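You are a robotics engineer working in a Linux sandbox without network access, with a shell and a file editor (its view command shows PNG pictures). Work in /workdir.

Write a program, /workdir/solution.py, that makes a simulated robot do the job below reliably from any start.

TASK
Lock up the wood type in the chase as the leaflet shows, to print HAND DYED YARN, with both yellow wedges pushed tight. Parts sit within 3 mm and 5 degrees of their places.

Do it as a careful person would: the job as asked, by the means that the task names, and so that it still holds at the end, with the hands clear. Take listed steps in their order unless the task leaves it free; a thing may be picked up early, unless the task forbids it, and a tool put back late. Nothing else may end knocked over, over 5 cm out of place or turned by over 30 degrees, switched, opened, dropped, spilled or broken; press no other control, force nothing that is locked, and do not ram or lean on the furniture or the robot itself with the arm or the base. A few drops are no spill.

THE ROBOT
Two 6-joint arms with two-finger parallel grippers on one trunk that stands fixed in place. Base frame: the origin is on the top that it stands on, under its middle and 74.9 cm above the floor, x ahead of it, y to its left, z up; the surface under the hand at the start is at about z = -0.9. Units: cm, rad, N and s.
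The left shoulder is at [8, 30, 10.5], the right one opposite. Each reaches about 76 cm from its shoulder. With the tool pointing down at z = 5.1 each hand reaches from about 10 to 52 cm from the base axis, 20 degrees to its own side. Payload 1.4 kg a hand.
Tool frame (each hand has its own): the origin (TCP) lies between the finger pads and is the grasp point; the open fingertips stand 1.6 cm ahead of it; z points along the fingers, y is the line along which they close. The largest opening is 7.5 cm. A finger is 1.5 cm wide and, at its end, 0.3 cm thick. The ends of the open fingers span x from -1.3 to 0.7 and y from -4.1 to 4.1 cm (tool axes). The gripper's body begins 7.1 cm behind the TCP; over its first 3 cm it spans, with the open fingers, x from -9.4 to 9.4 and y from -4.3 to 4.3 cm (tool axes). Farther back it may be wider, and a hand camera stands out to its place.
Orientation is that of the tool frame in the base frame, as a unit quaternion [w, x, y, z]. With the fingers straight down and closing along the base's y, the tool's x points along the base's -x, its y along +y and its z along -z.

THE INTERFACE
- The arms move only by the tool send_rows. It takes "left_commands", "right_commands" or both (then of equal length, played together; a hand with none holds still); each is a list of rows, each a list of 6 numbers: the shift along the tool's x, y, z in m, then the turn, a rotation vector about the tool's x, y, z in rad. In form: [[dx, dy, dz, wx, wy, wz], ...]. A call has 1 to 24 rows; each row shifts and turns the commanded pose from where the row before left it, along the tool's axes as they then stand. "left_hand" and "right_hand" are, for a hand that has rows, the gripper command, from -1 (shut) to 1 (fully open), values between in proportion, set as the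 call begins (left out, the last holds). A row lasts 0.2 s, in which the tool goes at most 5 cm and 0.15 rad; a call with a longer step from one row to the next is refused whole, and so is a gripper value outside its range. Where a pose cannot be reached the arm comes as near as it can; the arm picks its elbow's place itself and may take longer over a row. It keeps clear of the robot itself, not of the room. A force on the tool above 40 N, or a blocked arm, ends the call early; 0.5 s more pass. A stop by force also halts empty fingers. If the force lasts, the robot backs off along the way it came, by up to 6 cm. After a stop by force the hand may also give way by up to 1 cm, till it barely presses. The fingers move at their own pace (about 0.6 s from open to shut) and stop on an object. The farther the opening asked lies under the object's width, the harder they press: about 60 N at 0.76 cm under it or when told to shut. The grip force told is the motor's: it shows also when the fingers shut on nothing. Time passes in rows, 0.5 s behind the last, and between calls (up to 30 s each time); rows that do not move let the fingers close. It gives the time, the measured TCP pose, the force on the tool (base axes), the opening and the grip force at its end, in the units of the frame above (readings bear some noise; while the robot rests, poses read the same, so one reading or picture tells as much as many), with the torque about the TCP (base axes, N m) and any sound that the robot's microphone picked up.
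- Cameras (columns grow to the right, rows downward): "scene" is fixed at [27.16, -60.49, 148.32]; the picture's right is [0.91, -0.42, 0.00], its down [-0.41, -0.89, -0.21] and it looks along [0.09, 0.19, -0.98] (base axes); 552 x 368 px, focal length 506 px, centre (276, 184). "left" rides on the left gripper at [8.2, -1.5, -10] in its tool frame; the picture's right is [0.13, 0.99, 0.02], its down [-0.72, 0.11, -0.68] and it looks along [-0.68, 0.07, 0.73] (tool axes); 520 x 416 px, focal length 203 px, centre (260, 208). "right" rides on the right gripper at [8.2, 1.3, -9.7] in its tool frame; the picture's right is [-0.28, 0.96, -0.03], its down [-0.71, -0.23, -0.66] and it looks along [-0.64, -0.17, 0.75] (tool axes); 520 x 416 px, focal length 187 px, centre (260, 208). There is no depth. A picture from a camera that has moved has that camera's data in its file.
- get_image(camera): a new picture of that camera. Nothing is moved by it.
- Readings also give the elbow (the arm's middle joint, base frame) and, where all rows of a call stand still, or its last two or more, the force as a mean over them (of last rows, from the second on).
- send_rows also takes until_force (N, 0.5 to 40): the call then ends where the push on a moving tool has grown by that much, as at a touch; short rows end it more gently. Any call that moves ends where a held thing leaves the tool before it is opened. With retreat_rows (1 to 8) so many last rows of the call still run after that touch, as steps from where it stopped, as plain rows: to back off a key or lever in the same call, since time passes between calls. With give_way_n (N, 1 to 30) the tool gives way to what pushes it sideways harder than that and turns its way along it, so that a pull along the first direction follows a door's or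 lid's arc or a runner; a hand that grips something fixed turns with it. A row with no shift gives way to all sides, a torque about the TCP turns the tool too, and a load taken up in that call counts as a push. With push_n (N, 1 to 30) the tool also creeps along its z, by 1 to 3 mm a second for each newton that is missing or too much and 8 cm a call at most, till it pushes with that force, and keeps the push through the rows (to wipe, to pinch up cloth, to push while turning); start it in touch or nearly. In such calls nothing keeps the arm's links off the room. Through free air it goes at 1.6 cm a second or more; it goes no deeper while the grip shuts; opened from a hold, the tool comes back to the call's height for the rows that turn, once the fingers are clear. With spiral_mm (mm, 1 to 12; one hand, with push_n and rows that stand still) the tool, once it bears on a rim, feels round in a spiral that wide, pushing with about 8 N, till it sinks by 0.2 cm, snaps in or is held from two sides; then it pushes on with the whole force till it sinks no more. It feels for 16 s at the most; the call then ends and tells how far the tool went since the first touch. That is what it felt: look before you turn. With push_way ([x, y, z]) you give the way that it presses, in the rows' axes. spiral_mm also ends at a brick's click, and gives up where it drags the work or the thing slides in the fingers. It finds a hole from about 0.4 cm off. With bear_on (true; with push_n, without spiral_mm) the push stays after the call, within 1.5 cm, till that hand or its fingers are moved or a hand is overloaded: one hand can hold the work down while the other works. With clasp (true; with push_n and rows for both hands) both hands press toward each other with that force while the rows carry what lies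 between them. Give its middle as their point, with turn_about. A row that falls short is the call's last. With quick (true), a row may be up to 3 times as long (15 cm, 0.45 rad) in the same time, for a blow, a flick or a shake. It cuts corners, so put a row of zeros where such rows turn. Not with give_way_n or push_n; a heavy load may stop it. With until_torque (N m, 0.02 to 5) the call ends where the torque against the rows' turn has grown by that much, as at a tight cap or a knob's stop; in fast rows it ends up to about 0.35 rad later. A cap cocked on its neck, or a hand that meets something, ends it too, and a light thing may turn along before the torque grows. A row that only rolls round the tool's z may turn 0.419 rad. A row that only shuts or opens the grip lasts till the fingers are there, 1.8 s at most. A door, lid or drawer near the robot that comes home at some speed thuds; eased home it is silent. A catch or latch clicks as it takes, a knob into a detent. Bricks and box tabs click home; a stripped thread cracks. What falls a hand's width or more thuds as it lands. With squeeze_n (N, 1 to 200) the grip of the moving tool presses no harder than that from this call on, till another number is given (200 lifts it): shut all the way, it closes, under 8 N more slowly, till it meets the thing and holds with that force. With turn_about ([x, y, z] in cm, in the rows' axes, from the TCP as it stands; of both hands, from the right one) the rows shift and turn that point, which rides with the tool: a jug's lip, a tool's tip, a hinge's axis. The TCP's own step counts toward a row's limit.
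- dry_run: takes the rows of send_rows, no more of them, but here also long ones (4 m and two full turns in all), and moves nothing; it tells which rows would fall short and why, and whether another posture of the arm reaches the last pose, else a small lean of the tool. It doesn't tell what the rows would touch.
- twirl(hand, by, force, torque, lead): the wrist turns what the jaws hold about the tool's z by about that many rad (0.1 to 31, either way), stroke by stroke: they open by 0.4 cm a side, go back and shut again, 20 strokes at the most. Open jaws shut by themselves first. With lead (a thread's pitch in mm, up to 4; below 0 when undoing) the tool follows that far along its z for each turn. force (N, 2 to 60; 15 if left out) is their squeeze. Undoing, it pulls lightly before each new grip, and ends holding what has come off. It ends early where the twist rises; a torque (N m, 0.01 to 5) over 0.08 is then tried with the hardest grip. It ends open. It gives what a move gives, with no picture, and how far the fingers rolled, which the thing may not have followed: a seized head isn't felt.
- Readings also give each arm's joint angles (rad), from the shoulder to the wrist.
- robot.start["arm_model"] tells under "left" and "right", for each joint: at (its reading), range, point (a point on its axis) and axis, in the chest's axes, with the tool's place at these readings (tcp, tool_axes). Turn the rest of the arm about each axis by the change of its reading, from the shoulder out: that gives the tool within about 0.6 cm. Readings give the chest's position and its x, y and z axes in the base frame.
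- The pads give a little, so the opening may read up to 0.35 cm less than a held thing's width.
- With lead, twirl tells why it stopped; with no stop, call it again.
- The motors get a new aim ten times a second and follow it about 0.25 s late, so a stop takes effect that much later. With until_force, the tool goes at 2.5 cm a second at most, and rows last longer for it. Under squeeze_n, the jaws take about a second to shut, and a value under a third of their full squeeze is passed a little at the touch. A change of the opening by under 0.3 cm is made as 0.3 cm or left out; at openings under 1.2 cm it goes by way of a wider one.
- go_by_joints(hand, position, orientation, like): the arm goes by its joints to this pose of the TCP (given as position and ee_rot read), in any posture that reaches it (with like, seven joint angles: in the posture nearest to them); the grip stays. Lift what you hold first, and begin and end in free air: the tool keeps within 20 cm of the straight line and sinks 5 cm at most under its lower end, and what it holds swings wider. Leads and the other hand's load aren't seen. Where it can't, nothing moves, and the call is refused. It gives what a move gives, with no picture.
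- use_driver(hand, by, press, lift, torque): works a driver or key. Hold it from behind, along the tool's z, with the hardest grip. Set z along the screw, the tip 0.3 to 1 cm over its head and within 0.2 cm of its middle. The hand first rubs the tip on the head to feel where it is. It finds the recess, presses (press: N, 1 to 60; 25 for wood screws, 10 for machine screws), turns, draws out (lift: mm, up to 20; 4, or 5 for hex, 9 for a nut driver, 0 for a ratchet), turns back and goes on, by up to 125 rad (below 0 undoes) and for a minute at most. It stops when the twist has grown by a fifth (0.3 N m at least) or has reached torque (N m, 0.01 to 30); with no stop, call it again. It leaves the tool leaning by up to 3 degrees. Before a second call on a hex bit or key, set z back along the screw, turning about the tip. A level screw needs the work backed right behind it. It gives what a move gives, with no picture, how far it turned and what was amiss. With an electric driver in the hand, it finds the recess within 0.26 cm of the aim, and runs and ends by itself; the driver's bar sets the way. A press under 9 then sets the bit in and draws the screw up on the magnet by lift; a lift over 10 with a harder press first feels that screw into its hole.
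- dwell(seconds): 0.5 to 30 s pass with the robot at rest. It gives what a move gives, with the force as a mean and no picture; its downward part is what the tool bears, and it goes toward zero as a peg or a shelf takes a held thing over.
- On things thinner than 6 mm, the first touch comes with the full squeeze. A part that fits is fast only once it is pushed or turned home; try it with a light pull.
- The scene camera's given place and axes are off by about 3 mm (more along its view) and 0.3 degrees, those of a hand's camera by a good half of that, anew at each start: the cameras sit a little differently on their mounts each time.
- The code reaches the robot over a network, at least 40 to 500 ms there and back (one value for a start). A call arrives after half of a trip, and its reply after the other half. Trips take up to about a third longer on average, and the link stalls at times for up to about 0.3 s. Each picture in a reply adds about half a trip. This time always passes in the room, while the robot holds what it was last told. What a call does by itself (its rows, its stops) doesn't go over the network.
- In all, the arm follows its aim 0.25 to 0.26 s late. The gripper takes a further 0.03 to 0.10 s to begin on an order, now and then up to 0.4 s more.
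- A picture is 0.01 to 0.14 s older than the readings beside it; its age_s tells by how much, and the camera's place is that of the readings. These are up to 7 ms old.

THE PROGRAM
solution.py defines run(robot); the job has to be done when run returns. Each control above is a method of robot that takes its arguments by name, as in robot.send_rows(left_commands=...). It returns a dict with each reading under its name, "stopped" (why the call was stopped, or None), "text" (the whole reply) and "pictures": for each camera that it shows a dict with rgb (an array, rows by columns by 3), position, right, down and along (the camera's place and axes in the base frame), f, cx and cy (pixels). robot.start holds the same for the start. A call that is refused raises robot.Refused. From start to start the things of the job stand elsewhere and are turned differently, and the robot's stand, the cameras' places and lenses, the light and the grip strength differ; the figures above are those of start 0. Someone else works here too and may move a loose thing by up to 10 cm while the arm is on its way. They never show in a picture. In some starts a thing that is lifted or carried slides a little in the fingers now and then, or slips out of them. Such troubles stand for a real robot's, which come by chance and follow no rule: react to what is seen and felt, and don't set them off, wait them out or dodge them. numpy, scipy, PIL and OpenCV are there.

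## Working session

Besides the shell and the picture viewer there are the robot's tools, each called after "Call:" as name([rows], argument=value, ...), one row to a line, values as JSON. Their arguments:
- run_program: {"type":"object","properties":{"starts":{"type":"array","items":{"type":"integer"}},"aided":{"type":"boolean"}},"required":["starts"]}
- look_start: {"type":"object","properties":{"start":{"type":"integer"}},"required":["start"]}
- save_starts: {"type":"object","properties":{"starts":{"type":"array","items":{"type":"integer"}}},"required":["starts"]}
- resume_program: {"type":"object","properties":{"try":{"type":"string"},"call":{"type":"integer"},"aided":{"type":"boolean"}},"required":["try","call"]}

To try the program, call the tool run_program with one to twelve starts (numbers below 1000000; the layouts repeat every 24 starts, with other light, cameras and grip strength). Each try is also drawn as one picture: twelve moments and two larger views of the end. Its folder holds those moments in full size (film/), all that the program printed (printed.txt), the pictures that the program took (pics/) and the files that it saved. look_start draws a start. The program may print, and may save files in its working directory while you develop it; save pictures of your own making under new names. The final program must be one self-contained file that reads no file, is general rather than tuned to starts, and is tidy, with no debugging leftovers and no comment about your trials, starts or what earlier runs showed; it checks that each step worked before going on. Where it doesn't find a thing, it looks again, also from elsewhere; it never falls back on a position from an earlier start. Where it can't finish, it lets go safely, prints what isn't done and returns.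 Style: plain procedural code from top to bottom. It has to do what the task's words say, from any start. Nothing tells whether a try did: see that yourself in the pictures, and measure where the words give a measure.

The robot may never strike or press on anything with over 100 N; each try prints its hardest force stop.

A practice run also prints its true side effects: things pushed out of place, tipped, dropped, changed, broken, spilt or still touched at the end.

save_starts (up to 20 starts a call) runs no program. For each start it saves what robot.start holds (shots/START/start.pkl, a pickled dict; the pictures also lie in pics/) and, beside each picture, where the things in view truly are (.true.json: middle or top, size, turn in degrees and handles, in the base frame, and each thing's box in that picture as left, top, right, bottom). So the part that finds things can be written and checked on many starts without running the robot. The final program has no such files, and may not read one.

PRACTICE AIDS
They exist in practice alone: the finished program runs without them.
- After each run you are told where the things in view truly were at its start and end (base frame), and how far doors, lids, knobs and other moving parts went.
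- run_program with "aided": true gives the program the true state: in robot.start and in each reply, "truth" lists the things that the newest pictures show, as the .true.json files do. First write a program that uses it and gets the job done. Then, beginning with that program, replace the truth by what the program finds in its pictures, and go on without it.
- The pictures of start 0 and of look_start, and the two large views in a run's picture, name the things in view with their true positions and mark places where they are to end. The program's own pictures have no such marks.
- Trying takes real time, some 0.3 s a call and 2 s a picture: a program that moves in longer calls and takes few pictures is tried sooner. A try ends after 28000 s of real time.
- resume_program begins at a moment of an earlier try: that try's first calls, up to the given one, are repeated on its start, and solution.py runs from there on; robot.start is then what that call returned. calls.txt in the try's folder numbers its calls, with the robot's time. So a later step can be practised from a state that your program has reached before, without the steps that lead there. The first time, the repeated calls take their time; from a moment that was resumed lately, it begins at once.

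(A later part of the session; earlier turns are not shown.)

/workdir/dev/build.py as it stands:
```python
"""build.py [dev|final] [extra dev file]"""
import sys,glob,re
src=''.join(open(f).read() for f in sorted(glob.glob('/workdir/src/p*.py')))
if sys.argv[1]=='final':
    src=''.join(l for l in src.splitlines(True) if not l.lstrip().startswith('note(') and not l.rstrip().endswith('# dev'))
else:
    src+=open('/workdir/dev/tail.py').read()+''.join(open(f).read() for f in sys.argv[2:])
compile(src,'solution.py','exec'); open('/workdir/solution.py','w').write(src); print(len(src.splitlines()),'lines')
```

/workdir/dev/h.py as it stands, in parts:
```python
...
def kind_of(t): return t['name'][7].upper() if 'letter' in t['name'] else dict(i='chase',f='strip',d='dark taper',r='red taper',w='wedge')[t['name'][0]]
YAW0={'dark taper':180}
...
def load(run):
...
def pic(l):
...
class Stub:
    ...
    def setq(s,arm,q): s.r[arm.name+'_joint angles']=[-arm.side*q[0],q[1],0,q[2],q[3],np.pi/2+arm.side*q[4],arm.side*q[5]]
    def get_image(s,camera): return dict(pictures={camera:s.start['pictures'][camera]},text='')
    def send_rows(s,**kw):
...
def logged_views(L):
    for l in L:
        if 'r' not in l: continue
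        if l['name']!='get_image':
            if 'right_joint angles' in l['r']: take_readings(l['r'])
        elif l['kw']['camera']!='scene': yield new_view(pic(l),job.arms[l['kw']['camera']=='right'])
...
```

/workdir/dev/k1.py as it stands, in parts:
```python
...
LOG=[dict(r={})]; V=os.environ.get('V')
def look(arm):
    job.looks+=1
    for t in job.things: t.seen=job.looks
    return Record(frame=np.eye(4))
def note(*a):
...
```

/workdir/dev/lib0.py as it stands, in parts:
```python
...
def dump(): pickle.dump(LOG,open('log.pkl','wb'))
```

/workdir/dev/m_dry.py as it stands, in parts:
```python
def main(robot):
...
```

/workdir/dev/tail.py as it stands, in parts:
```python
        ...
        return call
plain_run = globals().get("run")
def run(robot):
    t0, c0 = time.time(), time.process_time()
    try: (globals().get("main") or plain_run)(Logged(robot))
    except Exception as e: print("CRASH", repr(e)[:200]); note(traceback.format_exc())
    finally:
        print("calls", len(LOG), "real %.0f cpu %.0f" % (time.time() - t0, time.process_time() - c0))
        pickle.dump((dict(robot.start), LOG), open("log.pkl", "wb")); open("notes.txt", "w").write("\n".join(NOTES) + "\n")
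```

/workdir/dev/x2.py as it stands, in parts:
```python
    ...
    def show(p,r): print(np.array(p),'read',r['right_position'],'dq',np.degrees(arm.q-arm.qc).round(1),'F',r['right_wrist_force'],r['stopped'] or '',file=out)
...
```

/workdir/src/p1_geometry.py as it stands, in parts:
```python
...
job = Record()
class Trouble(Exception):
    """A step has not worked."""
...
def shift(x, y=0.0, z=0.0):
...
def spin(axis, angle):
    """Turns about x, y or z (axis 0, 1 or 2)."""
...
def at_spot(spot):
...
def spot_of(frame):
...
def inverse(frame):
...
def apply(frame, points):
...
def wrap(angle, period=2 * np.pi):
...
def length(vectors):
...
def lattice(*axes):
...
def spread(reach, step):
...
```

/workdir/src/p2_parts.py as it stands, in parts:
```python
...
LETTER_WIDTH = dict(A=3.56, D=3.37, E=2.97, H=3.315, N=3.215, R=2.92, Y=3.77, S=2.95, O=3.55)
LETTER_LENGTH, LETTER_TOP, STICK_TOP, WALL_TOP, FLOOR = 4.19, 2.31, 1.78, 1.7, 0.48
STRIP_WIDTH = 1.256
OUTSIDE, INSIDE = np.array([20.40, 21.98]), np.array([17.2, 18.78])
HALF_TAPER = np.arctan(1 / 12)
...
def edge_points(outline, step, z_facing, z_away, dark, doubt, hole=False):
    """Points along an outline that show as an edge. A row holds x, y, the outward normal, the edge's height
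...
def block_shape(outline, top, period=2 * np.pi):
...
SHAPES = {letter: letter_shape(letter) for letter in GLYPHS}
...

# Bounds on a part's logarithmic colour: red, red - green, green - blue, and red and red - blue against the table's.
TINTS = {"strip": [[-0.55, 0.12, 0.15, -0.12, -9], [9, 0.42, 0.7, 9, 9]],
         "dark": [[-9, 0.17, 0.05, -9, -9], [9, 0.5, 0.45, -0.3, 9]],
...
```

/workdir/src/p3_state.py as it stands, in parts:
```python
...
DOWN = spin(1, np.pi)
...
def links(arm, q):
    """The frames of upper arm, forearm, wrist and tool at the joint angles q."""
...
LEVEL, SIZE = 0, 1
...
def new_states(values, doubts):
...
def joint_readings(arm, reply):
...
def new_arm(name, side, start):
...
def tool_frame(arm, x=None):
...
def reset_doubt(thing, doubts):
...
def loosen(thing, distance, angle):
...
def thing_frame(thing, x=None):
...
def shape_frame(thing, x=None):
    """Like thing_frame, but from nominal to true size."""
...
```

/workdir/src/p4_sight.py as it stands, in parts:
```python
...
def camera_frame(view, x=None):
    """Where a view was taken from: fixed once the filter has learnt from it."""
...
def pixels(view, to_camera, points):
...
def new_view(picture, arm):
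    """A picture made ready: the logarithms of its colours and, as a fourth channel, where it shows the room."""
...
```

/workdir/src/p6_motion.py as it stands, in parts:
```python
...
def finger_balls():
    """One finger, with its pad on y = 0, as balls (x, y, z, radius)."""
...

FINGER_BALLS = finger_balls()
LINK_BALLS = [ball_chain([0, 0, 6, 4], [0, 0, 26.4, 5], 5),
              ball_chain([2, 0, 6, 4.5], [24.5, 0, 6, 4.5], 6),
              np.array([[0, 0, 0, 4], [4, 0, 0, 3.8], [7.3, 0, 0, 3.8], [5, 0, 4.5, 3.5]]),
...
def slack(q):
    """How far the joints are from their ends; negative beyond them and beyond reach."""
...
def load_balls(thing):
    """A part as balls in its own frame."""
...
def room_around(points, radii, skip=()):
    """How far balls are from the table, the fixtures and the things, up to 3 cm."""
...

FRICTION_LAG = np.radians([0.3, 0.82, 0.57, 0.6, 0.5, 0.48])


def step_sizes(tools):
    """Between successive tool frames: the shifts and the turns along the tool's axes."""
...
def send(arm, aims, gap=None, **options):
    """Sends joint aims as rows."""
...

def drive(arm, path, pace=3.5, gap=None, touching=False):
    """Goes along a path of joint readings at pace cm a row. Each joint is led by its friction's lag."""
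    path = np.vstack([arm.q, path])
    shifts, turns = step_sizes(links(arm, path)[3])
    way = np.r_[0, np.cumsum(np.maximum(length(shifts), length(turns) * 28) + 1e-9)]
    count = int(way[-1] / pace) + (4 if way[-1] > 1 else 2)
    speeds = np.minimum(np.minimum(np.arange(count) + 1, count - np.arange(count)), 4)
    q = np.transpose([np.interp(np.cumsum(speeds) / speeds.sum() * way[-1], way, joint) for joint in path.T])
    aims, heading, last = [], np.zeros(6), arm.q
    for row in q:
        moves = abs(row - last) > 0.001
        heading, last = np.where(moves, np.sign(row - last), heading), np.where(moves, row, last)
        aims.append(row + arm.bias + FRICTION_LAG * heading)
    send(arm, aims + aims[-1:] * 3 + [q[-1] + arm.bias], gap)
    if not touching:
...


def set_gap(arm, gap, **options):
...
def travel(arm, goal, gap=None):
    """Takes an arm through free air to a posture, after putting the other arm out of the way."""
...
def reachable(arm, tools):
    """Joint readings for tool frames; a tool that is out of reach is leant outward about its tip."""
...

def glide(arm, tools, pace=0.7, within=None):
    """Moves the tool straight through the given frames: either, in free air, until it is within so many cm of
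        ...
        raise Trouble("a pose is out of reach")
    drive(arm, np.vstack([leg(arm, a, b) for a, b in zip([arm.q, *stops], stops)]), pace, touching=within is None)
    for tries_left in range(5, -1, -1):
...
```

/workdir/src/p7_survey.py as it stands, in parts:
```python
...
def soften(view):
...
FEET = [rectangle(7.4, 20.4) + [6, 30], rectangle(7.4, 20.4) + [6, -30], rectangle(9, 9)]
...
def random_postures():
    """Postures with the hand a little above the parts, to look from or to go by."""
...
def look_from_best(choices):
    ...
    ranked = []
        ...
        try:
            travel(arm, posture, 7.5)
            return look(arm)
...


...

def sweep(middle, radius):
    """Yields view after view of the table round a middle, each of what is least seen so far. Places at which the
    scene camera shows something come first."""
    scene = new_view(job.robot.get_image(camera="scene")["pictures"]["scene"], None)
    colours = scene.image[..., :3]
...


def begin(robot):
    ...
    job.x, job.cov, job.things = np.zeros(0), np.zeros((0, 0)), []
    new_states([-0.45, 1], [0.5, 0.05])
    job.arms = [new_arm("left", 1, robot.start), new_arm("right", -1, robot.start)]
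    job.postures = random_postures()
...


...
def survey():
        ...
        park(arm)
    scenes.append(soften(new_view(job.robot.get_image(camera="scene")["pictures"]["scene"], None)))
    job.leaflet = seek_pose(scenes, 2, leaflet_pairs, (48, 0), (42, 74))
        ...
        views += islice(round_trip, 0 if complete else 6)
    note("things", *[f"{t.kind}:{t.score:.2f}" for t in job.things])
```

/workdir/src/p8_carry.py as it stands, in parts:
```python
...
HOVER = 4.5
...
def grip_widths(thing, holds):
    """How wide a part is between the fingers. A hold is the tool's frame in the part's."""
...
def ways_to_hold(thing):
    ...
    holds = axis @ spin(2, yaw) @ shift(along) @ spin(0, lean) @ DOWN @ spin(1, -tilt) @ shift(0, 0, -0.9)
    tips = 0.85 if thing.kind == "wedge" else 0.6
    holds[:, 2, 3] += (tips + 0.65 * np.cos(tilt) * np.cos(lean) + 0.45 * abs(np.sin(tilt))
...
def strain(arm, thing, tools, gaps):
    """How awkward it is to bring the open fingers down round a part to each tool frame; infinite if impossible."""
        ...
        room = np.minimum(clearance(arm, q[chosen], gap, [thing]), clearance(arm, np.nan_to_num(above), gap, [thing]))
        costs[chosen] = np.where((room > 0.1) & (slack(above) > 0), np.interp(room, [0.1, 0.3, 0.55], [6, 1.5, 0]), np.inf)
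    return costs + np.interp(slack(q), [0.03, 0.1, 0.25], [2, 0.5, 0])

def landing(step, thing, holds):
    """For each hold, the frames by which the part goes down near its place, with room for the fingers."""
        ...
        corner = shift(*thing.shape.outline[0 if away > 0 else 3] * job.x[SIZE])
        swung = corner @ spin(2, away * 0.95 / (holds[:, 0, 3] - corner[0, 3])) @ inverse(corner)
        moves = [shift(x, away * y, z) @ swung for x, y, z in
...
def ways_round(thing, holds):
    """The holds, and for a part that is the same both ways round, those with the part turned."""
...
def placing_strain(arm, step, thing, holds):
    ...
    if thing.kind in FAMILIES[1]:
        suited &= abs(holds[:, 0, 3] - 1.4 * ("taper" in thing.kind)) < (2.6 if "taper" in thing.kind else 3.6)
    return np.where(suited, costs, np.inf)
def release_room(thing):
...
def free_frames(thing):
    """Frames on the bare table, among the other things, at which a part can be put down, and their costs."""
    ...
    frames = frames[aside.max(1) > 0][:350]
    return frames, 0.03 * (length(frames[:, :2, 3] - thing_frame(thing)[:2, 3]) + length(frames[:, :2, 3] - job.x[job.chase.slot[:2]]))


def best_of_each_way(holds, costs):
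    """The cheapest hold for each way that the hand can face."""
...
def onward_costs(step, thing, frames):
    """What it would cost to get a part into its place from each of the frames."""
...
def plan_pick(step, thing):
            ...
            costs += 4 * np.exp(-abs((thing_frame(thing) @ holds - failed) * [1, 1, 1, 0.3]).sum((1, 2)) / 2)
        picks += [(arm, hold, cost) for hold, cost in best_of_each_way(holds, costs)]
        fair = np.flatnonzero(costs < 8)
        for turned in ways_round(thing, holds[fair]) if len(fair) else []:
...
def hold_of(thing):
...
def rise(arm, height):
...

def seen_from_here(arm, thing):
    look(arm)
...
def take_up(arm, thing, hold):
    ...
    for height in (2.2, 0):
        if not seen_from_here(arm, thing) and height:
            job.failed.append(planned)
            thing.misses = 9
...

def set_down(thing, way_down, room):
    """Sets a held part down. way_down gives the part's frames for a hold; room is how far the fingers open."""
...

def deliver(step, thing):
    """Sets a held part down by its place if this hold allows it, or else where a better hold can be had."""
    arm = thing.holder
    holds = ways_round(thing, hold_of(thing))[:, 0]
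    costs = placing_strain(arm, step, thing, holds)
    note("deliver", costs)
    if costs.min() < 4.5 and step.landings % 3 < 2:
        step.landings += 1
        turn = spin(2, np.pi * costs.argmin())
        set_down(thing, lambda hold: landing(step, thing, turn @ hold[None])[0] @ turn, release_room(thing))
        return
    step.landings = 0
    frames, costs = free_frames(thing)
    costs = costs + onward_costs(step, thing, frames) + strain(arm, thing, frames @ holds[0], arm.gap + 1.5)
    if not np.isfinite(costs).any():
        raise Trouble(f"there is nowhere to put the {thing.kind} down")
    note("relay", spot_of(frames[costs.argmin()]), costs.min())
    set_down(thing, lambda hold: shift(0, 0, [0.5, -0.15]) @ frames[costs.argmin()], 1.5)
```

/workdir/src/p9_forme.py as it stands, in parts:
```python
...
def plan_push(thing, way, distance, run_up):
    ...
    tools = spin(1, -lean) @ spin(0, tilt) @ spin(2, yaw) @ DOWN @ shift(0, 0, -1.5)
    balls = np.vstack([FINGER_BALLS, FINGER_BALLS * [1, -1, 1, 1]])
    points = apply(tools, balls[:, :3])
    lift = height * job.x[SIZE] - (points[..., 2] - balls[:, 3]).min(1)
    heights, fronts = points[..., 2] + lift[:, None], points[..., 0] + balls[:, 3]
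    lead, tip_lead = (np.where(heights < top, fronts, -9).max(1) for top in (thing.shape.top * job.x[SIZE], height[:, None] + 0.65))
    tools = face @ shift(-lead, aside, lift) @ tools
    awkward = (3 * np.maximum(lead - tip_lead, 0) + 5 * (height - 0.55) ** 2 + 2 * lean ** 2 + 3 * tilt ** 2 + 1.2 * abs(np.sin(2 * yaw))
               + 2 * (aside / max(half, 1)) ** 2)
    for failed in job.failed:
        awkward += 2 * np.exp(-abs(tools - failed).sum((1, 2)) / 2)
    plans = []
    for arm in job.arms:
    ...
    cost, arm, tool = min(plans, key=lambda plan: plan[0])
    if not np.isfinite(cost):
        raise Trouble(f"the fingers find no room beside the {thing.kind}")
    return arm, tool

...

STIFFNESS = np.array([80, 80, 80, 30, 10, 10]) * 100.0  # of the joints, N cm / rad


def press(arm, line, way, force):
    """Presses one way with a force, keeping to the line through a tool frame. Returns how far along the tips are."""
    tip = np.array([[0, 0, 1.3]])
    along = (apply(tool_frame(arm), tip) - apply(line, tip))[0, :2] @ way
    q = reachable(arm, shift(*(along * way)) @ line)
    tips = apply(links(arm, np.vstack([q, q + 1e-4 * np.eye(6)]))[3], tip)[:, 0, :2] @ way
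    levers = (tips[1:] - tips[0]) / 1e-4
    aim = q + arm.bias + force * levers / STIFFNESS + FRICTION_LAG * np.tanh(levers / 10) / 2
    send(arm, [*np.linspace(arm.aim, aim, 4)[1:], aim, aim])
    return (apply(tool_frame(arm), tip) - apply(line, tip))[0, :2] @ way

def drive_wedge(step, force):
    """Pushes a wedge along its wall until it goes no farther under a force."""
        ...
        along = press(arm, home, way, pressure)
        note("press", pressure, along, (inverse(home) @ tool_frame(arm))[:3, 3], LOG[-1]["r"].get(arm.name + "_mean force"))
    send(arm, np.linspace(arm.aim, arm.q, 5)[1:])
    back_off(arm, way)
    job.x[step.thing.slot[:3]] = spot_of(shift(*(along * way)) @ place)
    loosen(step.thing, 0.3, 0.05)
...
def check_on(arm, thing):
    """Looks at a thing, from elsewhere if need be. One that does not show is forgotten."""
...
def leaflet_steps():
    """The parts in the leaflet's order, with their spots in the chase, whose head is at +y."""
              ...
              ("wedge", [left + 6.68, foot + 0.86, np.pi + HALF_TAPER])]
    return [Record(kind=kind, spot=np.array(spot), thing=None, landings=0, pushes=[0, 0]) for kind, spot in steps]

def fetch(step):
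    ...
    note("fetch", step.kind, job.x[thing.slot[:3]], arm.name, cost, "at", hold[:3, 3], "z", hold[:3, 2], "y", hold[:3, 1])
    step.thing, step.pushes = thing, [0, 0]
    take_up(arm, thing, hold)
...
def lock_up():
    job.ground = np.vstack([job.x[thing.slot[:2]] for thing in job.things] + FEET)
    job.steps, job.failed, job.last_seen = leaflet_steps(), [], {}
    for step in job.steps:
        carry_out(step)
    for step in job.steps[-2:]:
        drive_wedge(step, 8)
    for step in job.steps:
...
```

```bash
cd /workdir && cat > dev/end.py <<'E'
# true end state in the chase's frame (aided logs)
exec(open('dev/h.py').read())
st,L=load(sys.argv[1]); T={}
for l in L:
    for t in l.get('r',{}).get('truth',[]): T[t.get('id',(t['name'],tuple(np.round(t['centre'][:2],0))))]=t
last=[l for l in L if l.get('r',{}).get('truth')][-1]
if len(sys.argv)>2: print(last['r']['truth'][0])
for l in L[::-1]:
    tr=l.get('r',{}).get('truth',[])
    if len(tr)>=14: break
c=[t for t in tr if 'chase' in t['name']][0]; s=sum(c['size'][:2])/42.38; C=at_spot([*c['centre'][:2],np.radians(c['yaw'])]); print('s',s,'est',L[-1]['x'][:2],c['foot_top_z'])
S=leaflet_steps()
for t in tr[1:]:
    k=kind_of(t); sp=spot_of(inverse(C)@at_spot([*t['centre'][:2],np.radians(t['yaw']+YAW0.get(k,0))]))/[s,s,1]
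    b=min((x for x in S if x.kind==k),key=lambda x:length((x.spot-sp)[:2])); d=sp-b.spot; d[2]=np.degrees(wrap(d[2],SHAPES[k].period))
    print(k,sp[:2],d,np.round((np.array(t['foot_top_z'])-c['foot_top_z'][0])/s,2),np.array(t['size'])/s)
E
python dev/end.py 017_start29 v; ls runs/017_start29/film; ls runs/017_start29/pics | tail -4; du -sh runs/017_start29; df -h . | tail -1
```

```text
{'name': 'iron chase', 'centre': [41.0, -18.7, 0.1], 'size': [20.0, 21.6, 1.7], 'yaw': -47.0, 'tilt': 0, 'foot_top_z': [-0.8, 0.9]}
s 0.9815950920245399 est [-0.66  0.98] [-0.8, 0.9]
D [-6.84  1.78] [ 0.08 -0.07  0.  ] [0.61 2.85] [3.36 4.18 2.34]
N [-7.01 -3.63] [-0.02 -0.04  0.  ] [0.61 2.85] [3.26 4.18 2.34]
A [-0.66 -3.7 ] [ 0.02 -0.1   0.  ] [0.61 2.85] [3.57 4.18 2.34]
H [3.28 7.11] [ 0.08 -0.19  0.  ] [0.61 2.85] [3.36 4.18 2.34]
strip [-1.81  4.48] [ 0.08 -0.09  0.  ] [0.61 2.34] [13.45  1.22  1.73]
D [-6.88  7.26] [ 0.03 -0.04  0.  ] [0.61 2.85] [3.36 4.18 2.34]
E [-3.74  1.82] [ 0.01 -0.03  0.  ] [0.61 2.85] [2.95 4.18 2.34]
Y [-0.35  1.72] [ 0.03 -0.13  0.  ] [0.61 2.85] [3.77 4.18 2.34]
D [3.18 1.77] [-0.01 -0.08  0.  ] [0.61 2.85] [3.36 4.18 2.34]
strip [-1.84 -0.93] [ 0.05 -0.06  0.  ] [0.61 2.34] [13.45  1.22  1.73]
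N [-3.57  7.23] [ 0.05 -0.07  0.  ] [0.61 2.85] [3.26 4.18 2.34]
R [-3.91 -3.6 ] [0.01 0.   0.  ] [0.61 2.85] [2.95 4.18 2.34]
A [-0.11  7.2 ] [ 0.13 -0.09  0.  ] [0.61 2.85] [3.57 4.18 2.34]
Y [ 2.94 -3.72] [-0.04 -0.12  0.  ] [0.61 2.85] [3.77 4.18 2.34]
dark taper [6.42 1.81] [ 0.01 -0.1   0.  ] [0.61 2.34] [14.98  3.06  1.73]
00_0s.png
01_44s.png
02_105s.png
03_201s.png
04_318s.png
05_501s.png
06_694s.png
07_909s.png
08_1123s.png
09_1385s.png
10_1706s.png
11_2082s.png
918_right.json
918_right.png
929_right.json
929_right.png
131M	runs/017_start29
/dev/vda        252G  4.8G   77G   6% /
```

```bash
cd /workdir && cat > dev/show.py <<'E'
# show.py RUN out CALL... : the pictures at/before calls with the estimates after them; env K=kind crops round that thing, Z=zoom
exec(open('dev/h.py').read())
st,L=load(sys.argv[1]); K=os.environ.get('K'); Z=float(os.environ.get('Z',2.5 if K else 1)); R=int(os.environ.get('R',90)); ims=[]
for n in map(int,sys.argv[3:]):
    i=max(j for j in range(n) if L[j]['name']=='get_image'); l=L[i]; p=pic(l); im=cv2.resize(p['rgb'],None,fx=Z,fy=Z,interpolation=cv2.INTER_CUBIC)
    im=(255*(im/255.)**float(os.environ.get('G',.7))).astype(np.uint8); mid=None
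    if l['kw']['camera']!='scene':
        job.robot=Record(start=st); job.x=np.zeros(0); job.cov=np.zeros((0,0)); new_states([0,1],[1,1]); job.arms=[new_arm('left',1,st),new_arm('right',-1,st)]
        arm=job.arms[l['kw']['camera']=='right']; arm.q=joint_readings(arm,[m['r'] for m in [dict(r=st)]+L[:i] if 'right_joint angles' in m.get('r',{})][-1])
        nx=L[min(i+1,len(L)-1)]; job.x=nx['x']; v=Record(arm=arm,frame=None,f=p['f'],centre=np.array([p['cx'],p['cy']])-.5); C=inverse(camera_frame(v))
        for k,slot,fr,held in nx['things']:
            sh=SHAPES[k]; P=np.c_[sh.outline,np.full(4,sh.top)]*job.x[1]
            if apply(C@fr,P)[:,2].min()<1: continue
            u=(pixels(v,C@fr,P)+.5)*Z-.5
            if not os.environ.get('N'):
                for c in u: cv2.drawMarker(im,tuple(np.round(c).astype(int)),(0,255,255) if held else (0,255,0),0,5)
            if k==K and (mid is None or held or length(u.mean(0)/Z-[260,230])<length(mid/Z-[260,230])): mid=u.mean(0)
    if K:
        mid=np.array([260,230])*Z if mid is None else mid; im=cv2.getRectSubPix(im,(int(2*R*Z),)*2,tuple(map(float,mid)))
    im=np.ascontiguousarray(im[::-1,::-1]) if l['kw']['camera']!='scene' else im; cv2.putText(im,str(i+1),(5,15),0,.5,(0,255,255)); ims.append(im)
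c=int(os.environ.get('C',3)); h,w=np.max([i.shape[:2] for i in ims],0); ims=[np.pad(i,((0,h-i.shape[0]),(0,w-i.shape[1]),(0,0))) for i in ims]; c=min(c,len(ims)); ims+=[ims[0]*0]*(-len(ims)%c)
cv2.imwrite('v/'+sys.argv[2]+'.png',np.vstack([np.hstack(ims[i:i+c]) for i in range(0,len(ims),c)])[...,::-1])
E
K="dark taper" Z=2 R=100 python dev/show.py 017_start29 a 690 701 710 768 839 865
```

```text
(no output)
```

View /workdir/v/a.png

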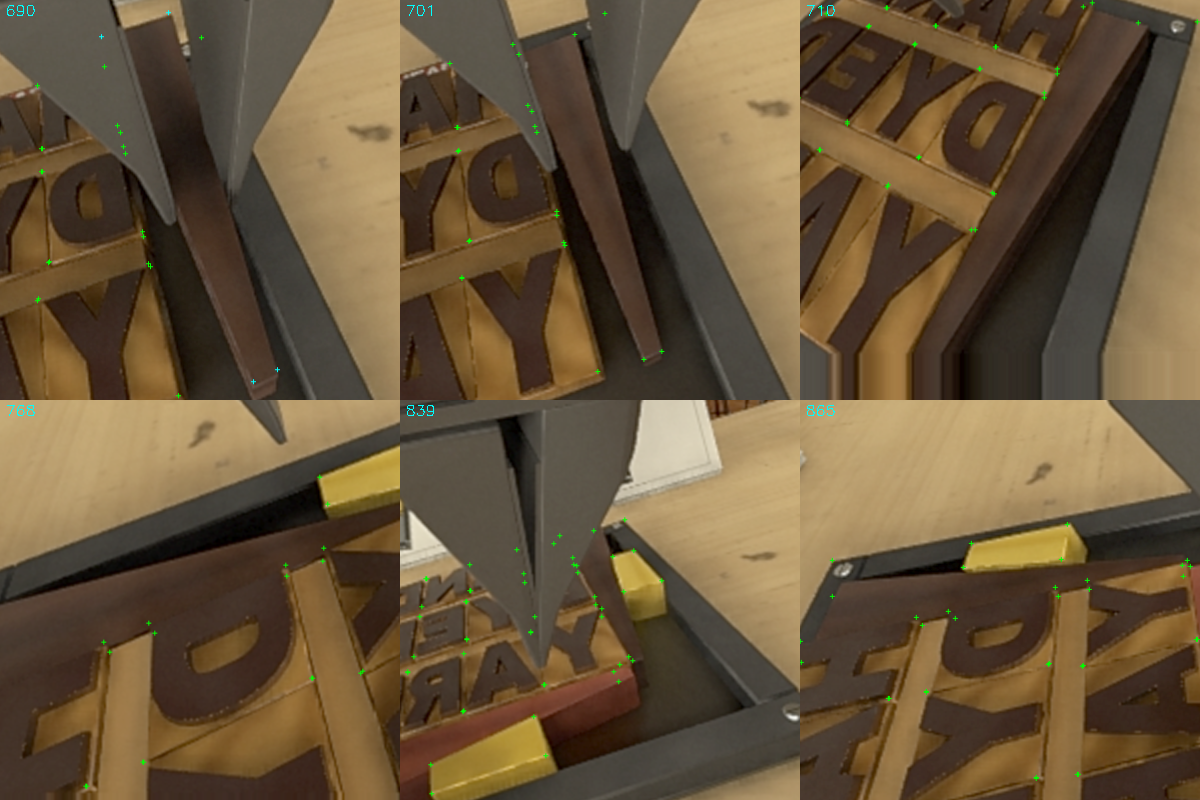

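```bash
cd /workdir && grep -h "in hand" runs/017_start29/notes.txt | awk '{print $1":"substr($4,1,1)}' | tr '\n' ' '; echo; grep -h -E "in hand" runs/017_start28/notes.txt | awk '{print $1":"substr($4,1,1)}' | tr '\n' ' '; grep -h -E "TROUBLE|strip" runs/017_start2[89]/notes.txt | cut -c1-140; K=none Z=1.6 R=90 C=4 python dev/show.py 017_start29 a 58 88 121 456 478 504 540 719
```

```text
58:T 60:T 88:T 90:T 121:F 123:F 149:F 151:F 176:F 178:F 214:T 216:T 245:F 247:F 277:F 280:F 305:F 308:F 325:T 327:T 353:F 356:F 401:F 403:F 428:T 431:T 456:F 461:F 478:F 480:T 504:F 508:F 540:F 543:F 559:F 561:F 579:F 584:F 605:F 607:F 625:F 628:F 645:F 648:F 683:F 690:F 719:F 721:F 759:T 761:T 793:T 795:T 819:T 821:T 
65:T 70:T 98:T 100:T 131:T 134:T 166:F 168:F 202:F 204:F 236:F 241:F 268:T 270:T 295:F 297:F 55 things chase:0.65 D:0.77 D:0.83 D:0.74 H:0.80 E:0.75 R:0.70 Y:0.75 N:0.60 N:0.60 S:0.65 Y:0.73 A:0.40 A:0.55 dark taper:0.73 red taper:0.
191 off strip [inf inf inf]
191 fetch strip [ 36.65 -36.25   0.74] right 1.57 at [0.11 0.   2.19] z [-0.12  0.   -0.99] y [0. 1. 0.]
198 grip strip 1.24 1.16
212 off strip [ 0.12 -1.14 -0.02]
224 off strip [ 0.08 -0.05  0.07]
312 TROUBLE the D cannot be taken
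312 TROUBLE the D cannot be taken
312 TROUBLE the D cannot be taken
312 TROUBLE the D cannot be taken
312 TROUBLE the D cannot be taken
312 TROUBLE the D cannot be taken
312 TROUBLE the D cannot be taken
312 TROUBLE the D cannot be taken
312 TROUBLE the D cannot be taken
312 TROUBLE the D cannot be taken
312 TROUBLE the D cannot be taken
312 TROUBLE the D cannot be taken
312 TROUBLE the D cannot be taken
312 TROUBLE the D cannot be taken
312 TROUBLE the D cannot be taken
312 TROUBLE the D cannot be taken
312 TROUBLE the D cannot be taken
312 TROUBLE the D cannot be taken
312 TROUBLE the D cannot be taken
312 TROUBLE the D cannot be taken
312 TROUBLE the D cannot be taken
312 TROUBLE the D cannot be taken
312 TROUBLE the D cannot be taken
48 things chase:0.87 D:0.84 D:0.84 D:0.79 Y:0.73 Y:0.69 H:0.74 N:0.66 A:0.68 R:0.69 E:0.62 N:0.63 A:0.57 S:0.53 dark taper:0.67 red taper:0.
166 off strip [inf inf inf]
166 fetch strip [ 51.61 -41.86   1.03] right 1.49 at [ 0.   -0.    2.15] z [-0.  0. -1.] y [-0. -1.  0.]
173 grip strip 1.23 1.15
186 off strip [ 0.11 -1.35 -0.12]
197 off strip [ 0.16 -0.08 -0.08]
204 off strip [ 0.16 -0.12 -0.05]
342 off strip [inf inf inf]
342 fetch strip [ 43.98 -40.2    1.32] right 1.91 at [-1.44  0.    2.15] z [-0.  0. -1.] y [-0. -1.  0.]
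348 grip strip 1.23 1.15
365 off strip [ 0.29 -1.07 -0.65]
374 off strip [ 0.23 -0.11 -0.1 ]
381 off strip [ 0.15 -0.1  -0.07]
663 TROUBLE stopped in row 7 (right hand): the held thing left the tool; the commanded pose is now the measured one
672 TROUBLE stopped in row 7 (right hand): the held thing left the tool; the commanded pose is now the measured one
865 end strip [ 0.08 -0.01 -0.09]
865 end strip [0.09 0.01 0.19]
```

View /workdir/v/a.png

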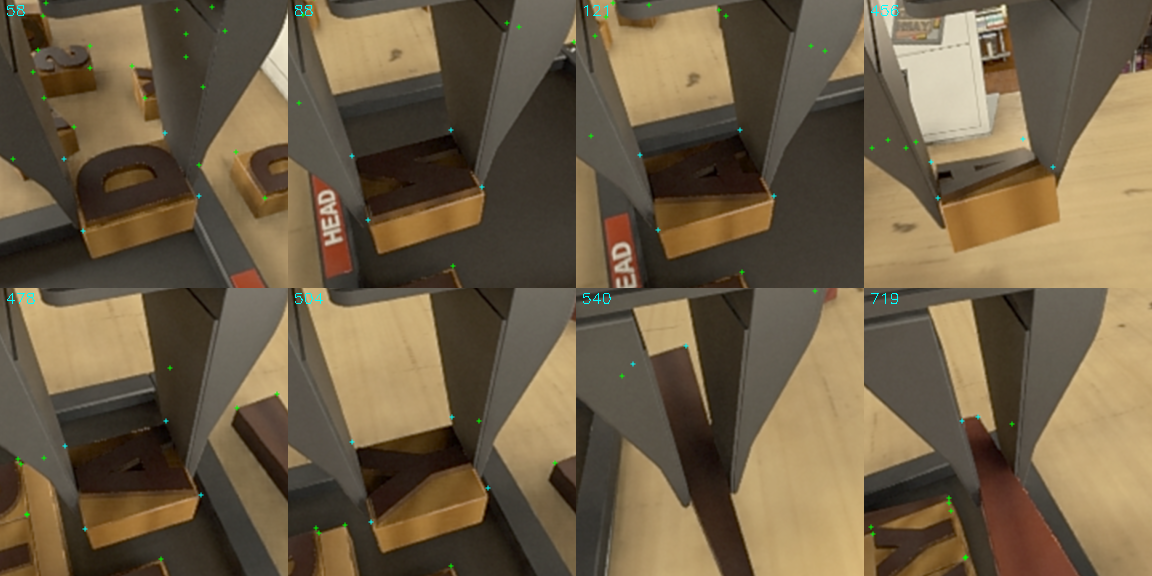

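```bash
cd /workdir && cat > dev/ed.py <<'E'
import glob
def rep(part,*pairs):
    p=glob.glob(f'/workdir/src/p{part}_*.py')[0] if isinstance(part,int) else part; s=open(p).read()
    for a,b in zip(pairs[::2],pairs[1::2]):
        assert s.count(a)==1,(s.count(a),a); s=s.replace(a,b)
    open(p,'w').write(s)
def fun(part,name,text):
    import re
    p=glob.glob(f'/workdir/src/p{part}_*.py')[0]; s=open(p).read()
    m=re.search(rf'^def {name}\(.*?(?=^\n\n\S|\Z)',s,re.S|re.M); assert m,name
    open(p,'w').write(s[:m.start()]+text.lstrip('\n')+s[m.end():] if text else s[:m.start()-2]+s[m.end():])
E
python - <<'E'
exec(open('dev/ed.py').read())
rep(2,'2.31, 1.78, 1.7, 0.48','2.31, 1.78, 1.7, 0.52','np.array([17.2, 18.78])','np.array([17.07, 18.63])',
'''
# Bounds on a part's''','''
# On the chase's dark floor only the top of the dark taper shows.
SHAPES_IN_CHASE = {**SHAPES, "dark taper": block_shape(SHAPES["dark taper"].outline, STICK_TOP)}
SHAPES_IN_CHASE["dark taper"].edges = edge_points(SHAPES["dark taper"].outline, 0.7, STICK_TOP, STICK_TOP, 0, 0.1)

# Bounds on a part's''')
rep(6,'''def drive(arm, path, pace=3.5, gap=None, touching=False):
    """Goes along a path of joint readings at pace cm a row. Each joint is led by its friction's lag."""''',
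'''def leverage(arm, q, force):
    """By how much the soft joints have to be led for the fingertips to press with a force (x, y, z)."""
    tips = apply(links(arm, np.vstack([q, q + 1e-4 * np.eye(6)]))[3], TIP)[:, 0]
    return (tips[1:] - tips[0]) / 1e-4 @ force / STIFFNESS


def drive(arm, path, pace=3.5, gap=None, touching=False, force=(0, 0, 0)):
    """Goes along a path of joint readings at pace cm a row. Each joint is led by its friction's lag."""''',
'aims.append(row + arm.bias + FRICTION_LAG * heading)','aims.append(row + arm.bias + FRICTION_LAG * heading + leverage(arm, row, force))',
'''0.6, 0.5, 0.48])
''','''0.6, 0.5, 0.48])
STIFFNESS = np.array([8000, 8000, 8000, 3000, 1000, 1000])  # N cm / rad
TIP = np.array([[0, 0, 1.3]])
''',
'def glide(arm, tools, pace=0.7, within=None):','def glide(arm, tools, pace=0.7, within=None, force=(0, 0, 0)):',
'pace, touching=within is None)','pace, None, within is None, force)')
rep(7,'travel(arm, posture, 7.5)','travel(arm, posture, None if arm.held else 7.5)',
'''    new_states([-0.45, 1], [0.5, 0.05])
''','''    job.steps, job.failed, job.last_seen = leaflet_steps(), [], {}
    new_states([-0.45, 1], [0.5, 0.05])
''',
'''    note("things",''','''    job.ground = np.vstack([job.x[thing.slot[:2]] for thing in job.things] + FEET)
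    note("things",''',
'''def sweep(middle, radius):''','''def scene_view():
    return new_view(job.robot.get_image(camera="scene")["pictures"]["scene"], None)


def sweep(middle, radius):''',
'''scene = new_view(job.robot.get_image(camera="scene")["pictures"]["scene"], None)''','scene = scene_view()',
'''soften(new_view(job.robot.get_image(camera="scene")["pictures"]["scene"], None))''','soften(scene_view())')
rep(8,'tips = 0.85 if thing.kind == "wedge" else 0.6','tips = 0.85 if thing.kind == "wedge" else 0.9 * job.x[SIZE] if "taper" in thing.kind else 0.6',
'np.where((room > 0.1) & (slack(above) > 0), np.interp(room, [0.1, 0.3, 0.55], [6, 1.5, 0]), np.inf)','np.interp(np.where(slack(above) > 0, room, -1), [-0.05, 0.1, 0.3, 0.55], [12, 6, 1.5, 0], np.inf)',
'away * 0.95 /','away * 1.05 /','holds[:, 0, 3] - 1.4 * ("taper" in thing.kind)) < (2.6','holds[:, 0, 3] - 0.8 * ("taper" in thing.kind)) < (2.6',
'''    return frames, 0.03 * (length(frames[:, :2, 3] - thing_frame(thing)[:2, 3]) + length(frames[:, :2, 3] - job.x[job.chase.slot[:2]]))
''','''    detour = cdist(frames[:, :2, 3], [thing_frame(thing)[:2, 3], thing_frame(job.chase)[:2, 3]]).sum(1)
    return frames, 0.03 * detour + 3 * sum(length(frames[:, :2, 3] - failed[:2, 3]) < 6 for failed in job.failed)
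''',
'best_of_each_way(holds, costs)]\n        fair','best_of_each_way(holds, costs) if cost < 9]\n        fair',
'''        if not seen_from_here(arm, thing) and height:
''','''        look(arm)
        if height and thing.seen < job.looks - 1:
''')
fun(8,'seen_from_here','')
fun(8,'descend','''
def descend(arm, tool, within=None, short=0.45):
    """Goes down to a tool frame; something is amiss if the tool stops more than short above it."""
    left = glide(arm, tool, 0.7 if within else 0.4, within)
    note("descend", left)
    if left[2] < -short:
        job.failed.append(tool)
        raise Trouble("something is in the way down")
''')
fun(8,'let_go','''
def lay(thing, spot):
    """Counts a part as lying at a spot, on the table or on the chase's floor."""
    inside = (abs(spot_of(inverse(shape_frame(job.chase)) @ at_spot(spot))[:2]) < INSIDE / 2).all()
    job.x[thing.slot] = [*spot, FLOOR * job.x[SIZE] * inside, 0, 0]
    thing.shape = (SHAPES_IN_CHASE if inside else SHAPES)[thing.kind]


def let_go(thing):
    lay(thing, spot_of(thing_frame(thing)))
    reset_doubt(thing, [0.3, 0.3, 0.3 / length(thing.shape.outline).max(), 0, 0, 0])
    thing.holder.held = thing.holder = None
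''')
fun(8,'set_down','''
def set_down(thing, way_down, in_place):
    """Sets a held part down, by its place or on the table. way_down gives the part's frames for a hold."""
    arm = thing.holder

    def tools(height=None):
        frames = way_down(hold_of(thing))
        if height is not None:
            frames[:, 2, 3] = frames[-1, 2, 3] + height
        return frames @ hold_of(thing)

    travel(arm, reachable(arm, tools(HOVER)[0]))
    for _ in range(2):
        view = look(arm)
        note("in hand", thing.seen == job.looks, thing.score, job.x[thing.slot], "chase", job.looks - job.chase.seen, job.chase.score)
        descend(arm, tools(2.9)[0], 0.15)
    first, *rest = tools()
    descend(arm, first, 0.2, 0.45 if in_place else 1.0)
    for tool in rest:
        descend(arm, tool, None, 0.75 if in_place else 1.6)
    send(arm, [arm.q] * 2)
    set_gap(arm, max(arm.gap, grip_widths(thing, hold_of(thing))) + (release_room(thing) if in_place else 1.5))
    let_go(thing)
    rise(arm, HOVER)
''')
fun(8,'deliver','''
def deliver(step, thing):
    """Sets a held part down by its place if this hold allows it, or else where a better hold can be had."""
    arm = thing.holder
    holds = ways_round(thing, hold_of(thing))[:, 0]
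    direct = placing_strain(arm, step, thing, holds) + (np.inf if step.landings > 1 else 0)
    note("deliver", direct)
    if direct.min() > 4:
        frames, costs = free_frames(thing)
        costs = costs + onward_costs(step, thing, frames) + strain(arm, thing, frames @ holds[0], arm.gap + 1.5)
        if costs.min(initial=np.inf) + 2 * step.fetches - 2 < direct.min():
            note("relay", spot_of(frames[costs.argmin()]), costs.min())
            set_down(thing, lambda hold: shift(0, 0, [0.5, -0.15]) @ frames[costs.argmin()], False)
            return
    if np.isinf(direct.min()):
        raise Trouble(f"there is nowhere to put the {thing.kind} down")
    step.landings += 1
    turn = spin(2, np.pi * direct.argmin())
    set_down(thing, lambda hold: landing(step, thing, turn @ hold[None])[0] @ turn, True)


def plan_drag(thing):
    """The arm, the frame of its shut fingers on top of a part, and the move that makes the part easier to take."""
    frame = thing_frame(thing)
    moves = np.array([[far * np.cos(angle), far * np.sin(angle), 0] for angle, far in lattice(np.arange(32) * np.pi / 16, [2, 4, 6, 9, 12])])
    rim = apply(shape_frame(thing), np.c_[load_balls(thing)[:, :2] / job.x[SIZE], np.ones(len(load_balls(thing)))])
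    room = room_around(rim + np.linspace(moves / 6, moves, 6)[:, :, None], 0.4, [thing]).min(2)
    awkward = np.interp(room.min(0), [-1, 0, 0.8], [12, 1.5, 0]) + np.interp(room[-1], [0, 2], [1.5, 0])
    lean, roll, along = lattice(np.arange(0, 1.35, 0.07), spread(2, 0.25), [0, -0.2, 0.2, -0.5, 0.5, -0.75, 0.75]).T
    outline = thing.shape.outline
    spine = (outline[:2] + outline[:1:-1]) / 2
    tops = apply(shape_frame(thing), np.c_[spine.mean(0) + along[:, None] * (spine[1] - spine[0]) / 2, np.full(len(along), thing.shape.top)])
    plans = []
    for arm in job.arms:
        out = frame[:3, 3] - arm.base[:3, 3]
        tools = spin(2, np.arctan2(out[1], out[0])) @ spin(1, -lean) @ spin(2, roll) @ DOWN
        points = apply(tools, SHUT_BALLS[:, :3]) - SHUT_BALLS[:, 3:] * [0, 0, 1]
        tools[:, :3, 3] = tops - points[np.arange(len(tools)), np.where(SHUT_BALLS[:, 2] > 1.2, points[..., 2], 9).argmin(1)]
        costs = strain(arm, thing, tools, 0) + lean + 4 * along ** 2 + tried_before(tools)
        hardship = awkward + 0.5 * np.maximum(abs(length((out + moves)[:, :2]) - 42) - 18, 0)
        move = moves[(hardship + job.chance.random(len(moves)) * 0.3).argmin()]
        costs = costs + strain(arm, thing, shift(*move) @ tools, 0) + hardship.min()
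        plans.append((costs.min(), arm, tools[costs.argmin()], move))
        note("drag plan", arm.name, costs.min(), np.c_[lean, roll, along][costs.argmin()], move, hardship.min()) if np.isfinite(costs.min()) else 0
    return min(plans, key=lambda plan: plan[0])


def drag(arm, thing, tool, move):
    """Draws a part over the table with the fingertips on its top."""
    on_top = inverse(thing_frame(thing)) @ tool
    job.failed.append(tool)
    travel(arm, reachable(arm, shift(0, 0, 2.5) @ tool), 0)
    look(arm)
    tool = thing_frame(thing) @ on_top
    descend(arm, shift(0, 0, 0.8) @ tool, 0.2)
    glide(arm, tool, 0.3, force=(0, 0, -2))
    left = glide(arm, shift(*move) @ tool, 0.5, force=(0, 0, -3))
    note("dragged", thing.seen == job.looks, left)
    rise(arm, HOVER)
    job.x[thing.slot[:2]] += move[:2]
    loosen(thing, 1.5, 0.3)
''')
rep(8,'''        for failed in job.failed:
            costs += 4 * np.exp(-abs((thing_frame(thing) @ holds - failed) * [1, 1, 1, 0.3]).sum((1, 2)) / 2)
''','''        costs += 2 * tried_before(thing_frame(thing) @ holds)
''','''def landing(step''','''def tried_before(tools):
    """An extra cost for tool frames like those at which something has gone wrong."""
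    return sum(2 * np.exp(-abs((tools - failed) * [1, 1, 1, 0.3]).sum((1, 2)) / 2) for failed in job.failed)


def landing(step''')
rep(6,'''FINGER_BALLS = finger_balls()
''','''FINGER_BALLS = finger_balls()
SHUT_BALLS = np.vstack([FINGER_BALLS, FINGER_BALLS * [1, -1, 1, 1]])
''')
rep(9,'''    balls = np.vstack([FINGER_BALLS, FINGER_BALLS * [1, -1, 1, 1]])
    points = apply(tools, balls[:, :3])
    lift = height * job.x[SIZE] - (points[..., 2] - balls[:, 3]).min(1)
    heights, fronts = points[..., 2] + lift[:, None], points[..., 0] + balls[:, 3]
''','''    points = apply(tools, SHUT_BALLS[:, :3])
    lift = height * job.x[SIZE] - (points[..., 2] - SHUT_BALLS[:, 3]).min(1)
    heights, fronts = points[..., 2] + lift[:, None], points[..., 0] + SHUT_BALLS[:, 3]
''','''(aside / max(half, 1)) ** 2)
    for failed in job.failed:
        awkward += 2 * np.exp(-abs(tools - failed).sum((1, 2)) / 2)
''','''(aside / max(half, 1)) ** 2 + tried_before(tools))
''','''STIFFNESS = np.array([80, 80, 80, 30, 10, 10]) * 100.0  # of the joints, N cm / rad


''','','thing=None, landings=0,','thing=None, fetches=0, landings=0,',
'''    if not np.isfinite(cost):
        raise Trouble(f"the {step.kind} cannot be taken")
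''','''    if np.isinf(cost):
        cost, arm, tool, move, thing = min(((*plan_drag(thing), thing) for thing in loose), key=lambda plan: plan[0])
        if np.isinf(cost):
            raise Trouble(f"the {step.kind} cannot be reached")
        note("drag", step.kind, job.x[thing.slot[:3]], move)
        drag(arm, thing, tool, move)
        check_on(arm, thing)
        return
''','step.thing, step.pushes = thing, [0, 0]','step.thing, step.fetches, step.landings, step.pushes = thing, step.fetches + 1, 0, [0, 0]',
'''+ "_mean force"))
''','''+ "_mean force"))
        if along > 0.8:
            break
''','drive_wedge(step, 8)','drive_wedge(step, 12)')
fun(9,'press','''
def press(arm, line, way, force):
    """Presses one way with a force, keeping to the line through a tool frame. Returns how far along the tips are."""
    along = (apply(tool_frame(arm), TIP) - apply(line, TIP))[0, :2] @ way
    q = reachable(arm, shift(*(along * way)) @ line)
    lead = leverage(arm, q, [*way, 0])
    aim = q + arm.bias + force * lead + FRICTION_LAG * np.tanh(lead * STIFFNESS / 10) / 2
    send(arm, [*np.linspace(arm.aim, aim, 4)[1:], aim, aim])
    return (apply(tool_frame(arm), TIP) - apply(line, TIP))[0, :2] @ way
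''')
rep('dev/tail.py','''plain_run = globals''','''SNAPS = {}
def snap():
    import zlib
    keep = [(a.lens, a.window) for a in job.arms]
    for a in job.arms: a.lens = Record(f=a.lens.f, centre=a.lens.centre)
    SNAPS.setdefault(len(LOG), zlib.compress(pickle.dumps({k: v for k, v in vars(job).items() if k not in ("robot", "postures")}), 1))
    for a, k in zip(job.arms, keep): a.lens, a.window = k
plain_advance = advance
def advance(step):
    snap()
    return plain_advance(step)
def restore(robot, blob):
    import zlib, base64
    job.robot, job.chance = robot, np.random.default_rng(0)
    state = pickle.loads(zlib.decompress(base64.b64decode(blob)))
    job.arms = state["arms"]; job.postures = random_postures(); vars(job).update(state)
plain_run = globals''','''open("log.pkl", "wb"));''','''open("log.pkl", "wb")); pickle.dump(SNAPS, open("snaps.pkl", "wb"));''')
rep('dev/build.py','''else:
''','''elif sys.argv[1]=='resume':
    import pickle,base64
    S=pickle.load(open(f'/workdir/runs/{sys.argv[2]}/snaps.pkl','rb')); n=max(k for k in S if k<=int(sys.argv[3])); print('call',n)
    src+=open('/workdir/dev/tail.py').read()+f"BLOB = {base64.b64encode(S[n])!r}\\ndef main(robot):\\n    restore(robot, BLOB)\\n    lock_up()\\n"+''.join(open(f).read() for f in sys.argv[4:])
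else:
''')
E
sed -i "s/^def look(arm):/def press(arm,line,way,force): return 0\ndef look(arm):/" dev/k1.py
(python dev/k1.py 0 2 7 12 28 29 > /tmp/o1 & python dev/k1.py 33 38 43 44 46 47 > /tmp/o2; wait); cat /tmp/o1 /tmp/o2; head -5 runs/017_start28/calls.txt | cut -c1-150
```

```text
0: Dr0.0224, in travel
    drive(arm, path, 2.5 if arm.held else 3.5, gap)
    ~~~~~^^^^^^^^^^^^^^^^^^^^^^^^^^^^^^^^^^^^^^^^^^
  File "/workdir/src/p6_motion.py", line 157, in drive
    send(arm, aims + aims[-1:] * 3 + [q[-1] + arm.bias], gap)
    ~~~~^^^^^^^^^^^^^^^^^^^^^^^^^^^^^^^^^^^^^^^^^^^^^^^^^^^^^
  File "/workdir/src/p6_motion.py", line 130, in send
    reply = job.robot.send_rows(**{arm.name + "_commands": rows[part].tolist()}, **options)
  File "<string>", line 45, in send_rows
AssertionError
 calls 1 rows 23 1s
2: Dl0.0224, in travel
    drive(arm, path, 2.5 if arm.held else 3.5, gap)
    ~~~~~^^^^^^^^^^^^^^^^^^^^^^^^^^^^^^^^^^^^^^^^^^
  File "/workdir/src/p6_motion.py", line 157, in drive
    send(arm, aims + aims[-1:] * 3 + [q[-1] + arm.bias], gap)
    ~~~~^^^^^^^^^^^^^^^^^^^^^^^^^^^^^^^^^^^^^^^^^^^^^^^^^^^^^
  File "/workdir/src/p6_motion.py", line 130, in send
    reply = job.robot.send_rows(**{arm.name + "_commands": rows[part].tolist()}, **options)
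  File "<string>", line 45, in send_rows
AssertionError
 calls 1 rows 19 1s
7: Dr0.0 Nr0.0 Ar0.3 Hr0.0 strir1.3 Dr0.0 Er0.5 Yr0.3 DRAG Dr6.6 DRAG strir8.8> strir0.2 Nr0.0 Rr0.5 Ar3.1> Ar0.3 Yr1.1 darkr1.2(p5.2) red r6.2> red r1.5(p6.2) wedgr5.5> wedgr1.3 no wedge calls 417 rows 4363 18s
12: Dl0.2224, in travel
    drive(arm, path, 2.5 if arm.held else 3.5, gap)
    ~~~~~^^^^^^^^^^^^^^^^^^^^^^^^^^^^^^^^^^^^^^^^^^
  File "/workdir/src/p6_motion.py", line 157, in drive
    send(arm, aims + aims[-1:] * 3 + [q[-1] + arm.bias], gap)
    ~~~~^^^^^^^^^^^^^^^^^^^^^^^^^^^^^^^^^^^^^^^^^^^^^^^^^^^^^
  File "/workdir/src/p6_motion.py", line 130, in send
    reply = job.robot.send_rows(**{arm.name + "_commands": rows[part].tolist()}, **options)
  File "<string>", line 45, in send_rows
AssertionError
 calls 1 rows 24 0s
28: Dr0.0 Nr0.0 Ar0.8 Hr0.2 strir1.2 Dr0.1 Er0.9 Yr0.6 DRAG Dr3.0 strir2.8 Nr0.0 Rr1.8 Ar6.9> Ar0.9 Yr2.9 darkr2.2(p5.3) red r8.1> red r1.7(p6.7) wedgr1.9 wedgr4.8> wedgr1.6 calls 429 rows 4559 19s
29: Dr0.0 Nr0.0 Ar0.0 Hr9.0> Hr0.0 strir1.2 Dr0.6 Er1.9 Yr1.0 Dr5.6> Dr0.8 strir1.2 Nr0.2 Rr1.6 Ar5.7> Ar1.0 Yr0.1 darkr1.6(p5.9) red r1.3(p5.3) wedgr1.0 wedgr5.0> wedgr2.1 calls 437 rows 4523 20s
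33: Dr0.0224, in travel
    drive(arm, path, 2.5 if arm.held else 3.5, gap)
    ~~~~~^^^^^^^^^^^^^^^^^^^^^^^^^^^^^^^^^^^^^^^^^^
  File "/workdir/src/p6_motion.py", line 157, in drive
    send(arm, aims + aims[-1:] * 3 + [q[-1] + arm.bias], gap)
    ~~~~^^^^^^^^^^^^^^^^^^^^^^^^^^^^^^^^^^^^^^^^^^^^^^^^^^^^^
  File "/workdir/src/p6_motion.py", line 130, in send
    reply = job.robot.send_rows(**{arm.name + "_commands": rows[part].tolist()}, **options)
  File "<string>", line 45, in send_rows
AssertionError
 calls 1 rows 14 1s
38: Dr1.8 Nr2.1 Ar5.2> Ar2.9 Hr4.0 strir13.2> strir2.8 Dr1.1 El5.4 Yl1.0 Dl3.4 DRAG stril2.4 Nl0.0 Rl1.0[the A cannot be reached][the A cannot be reached][the A cannot be reached][the A cannot be reached] calls 270 rows 2799 14s
43: Dl0.0 Nl0.2 Al0.5 Hr5.4 strir0.9 Dr0.5 El10.1> El0.9 Yl0.9 Dr5.5> Dr0.9 strir1.2 Nr0.1 Rr1.0 Ar3.5> Ar0.2 Yr2.0 darkr3.8> darkr1.1(p5.0) red r1.4(p5.8) wedgr1.6 wedgl4.3> wedgl1.2(p2.8) calls 456 rows 4664 25s
44: Dr0.0 Nr0.5 Ar0.0 Hr1.6 strir1.8 Dr0.0 Er1.5 Yr1.2 Dr0.7 DRAG strir4.9 DRAG Nr2.8 Rr0.7 Ar4.1 Yr5.2> Yr0.8 darkr4.9> darkr1.9(p5.8) red r4.7> red r1.3(p5.3) wedgr2.8 wedgr2.3 calls 429 rows 4455 16s
46: Dr0.0 Nr0.1 Ar1.6 Hr3.9 strir1.3 Dl3.2 Er19.2 Yr0.7 Dl5.4> Dl1.6 strir18.8 Nr0.0 Rr1.5 Al4.0> Al1.1 Yl4.2> Yl3.4> Yl1.6 darkr20.5> darkr1.6(p6.2) red r5.4> red r3.2(p6.4) wedgr1.5(p4.1) no wedge(p3.2) calls 449 rows 4685 24s
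47: Dr0.1 Nr0.2 Al3.8> Al0.0 Hl0.1 stril2.4 Dl0.5 El1.3 Yl1.0 Dl0.8 strir4.5 Nr3.5 Rr1.1 Al10.2> Al0.5 Yl2.2 darkr5.2> darkr2.0(p6.9) red r4.0> red r1.4(p6.1) wedgl4.3> wedgl1.1 wedgr4.2> wedgr1.8(p5.5) calls 471 rows 4852 27s
1 5.0 s send_rows
2 9.3 s send_rows
3 9.5 s get_image
4 11.4 s get_image
5 17.2 s send_rows
```

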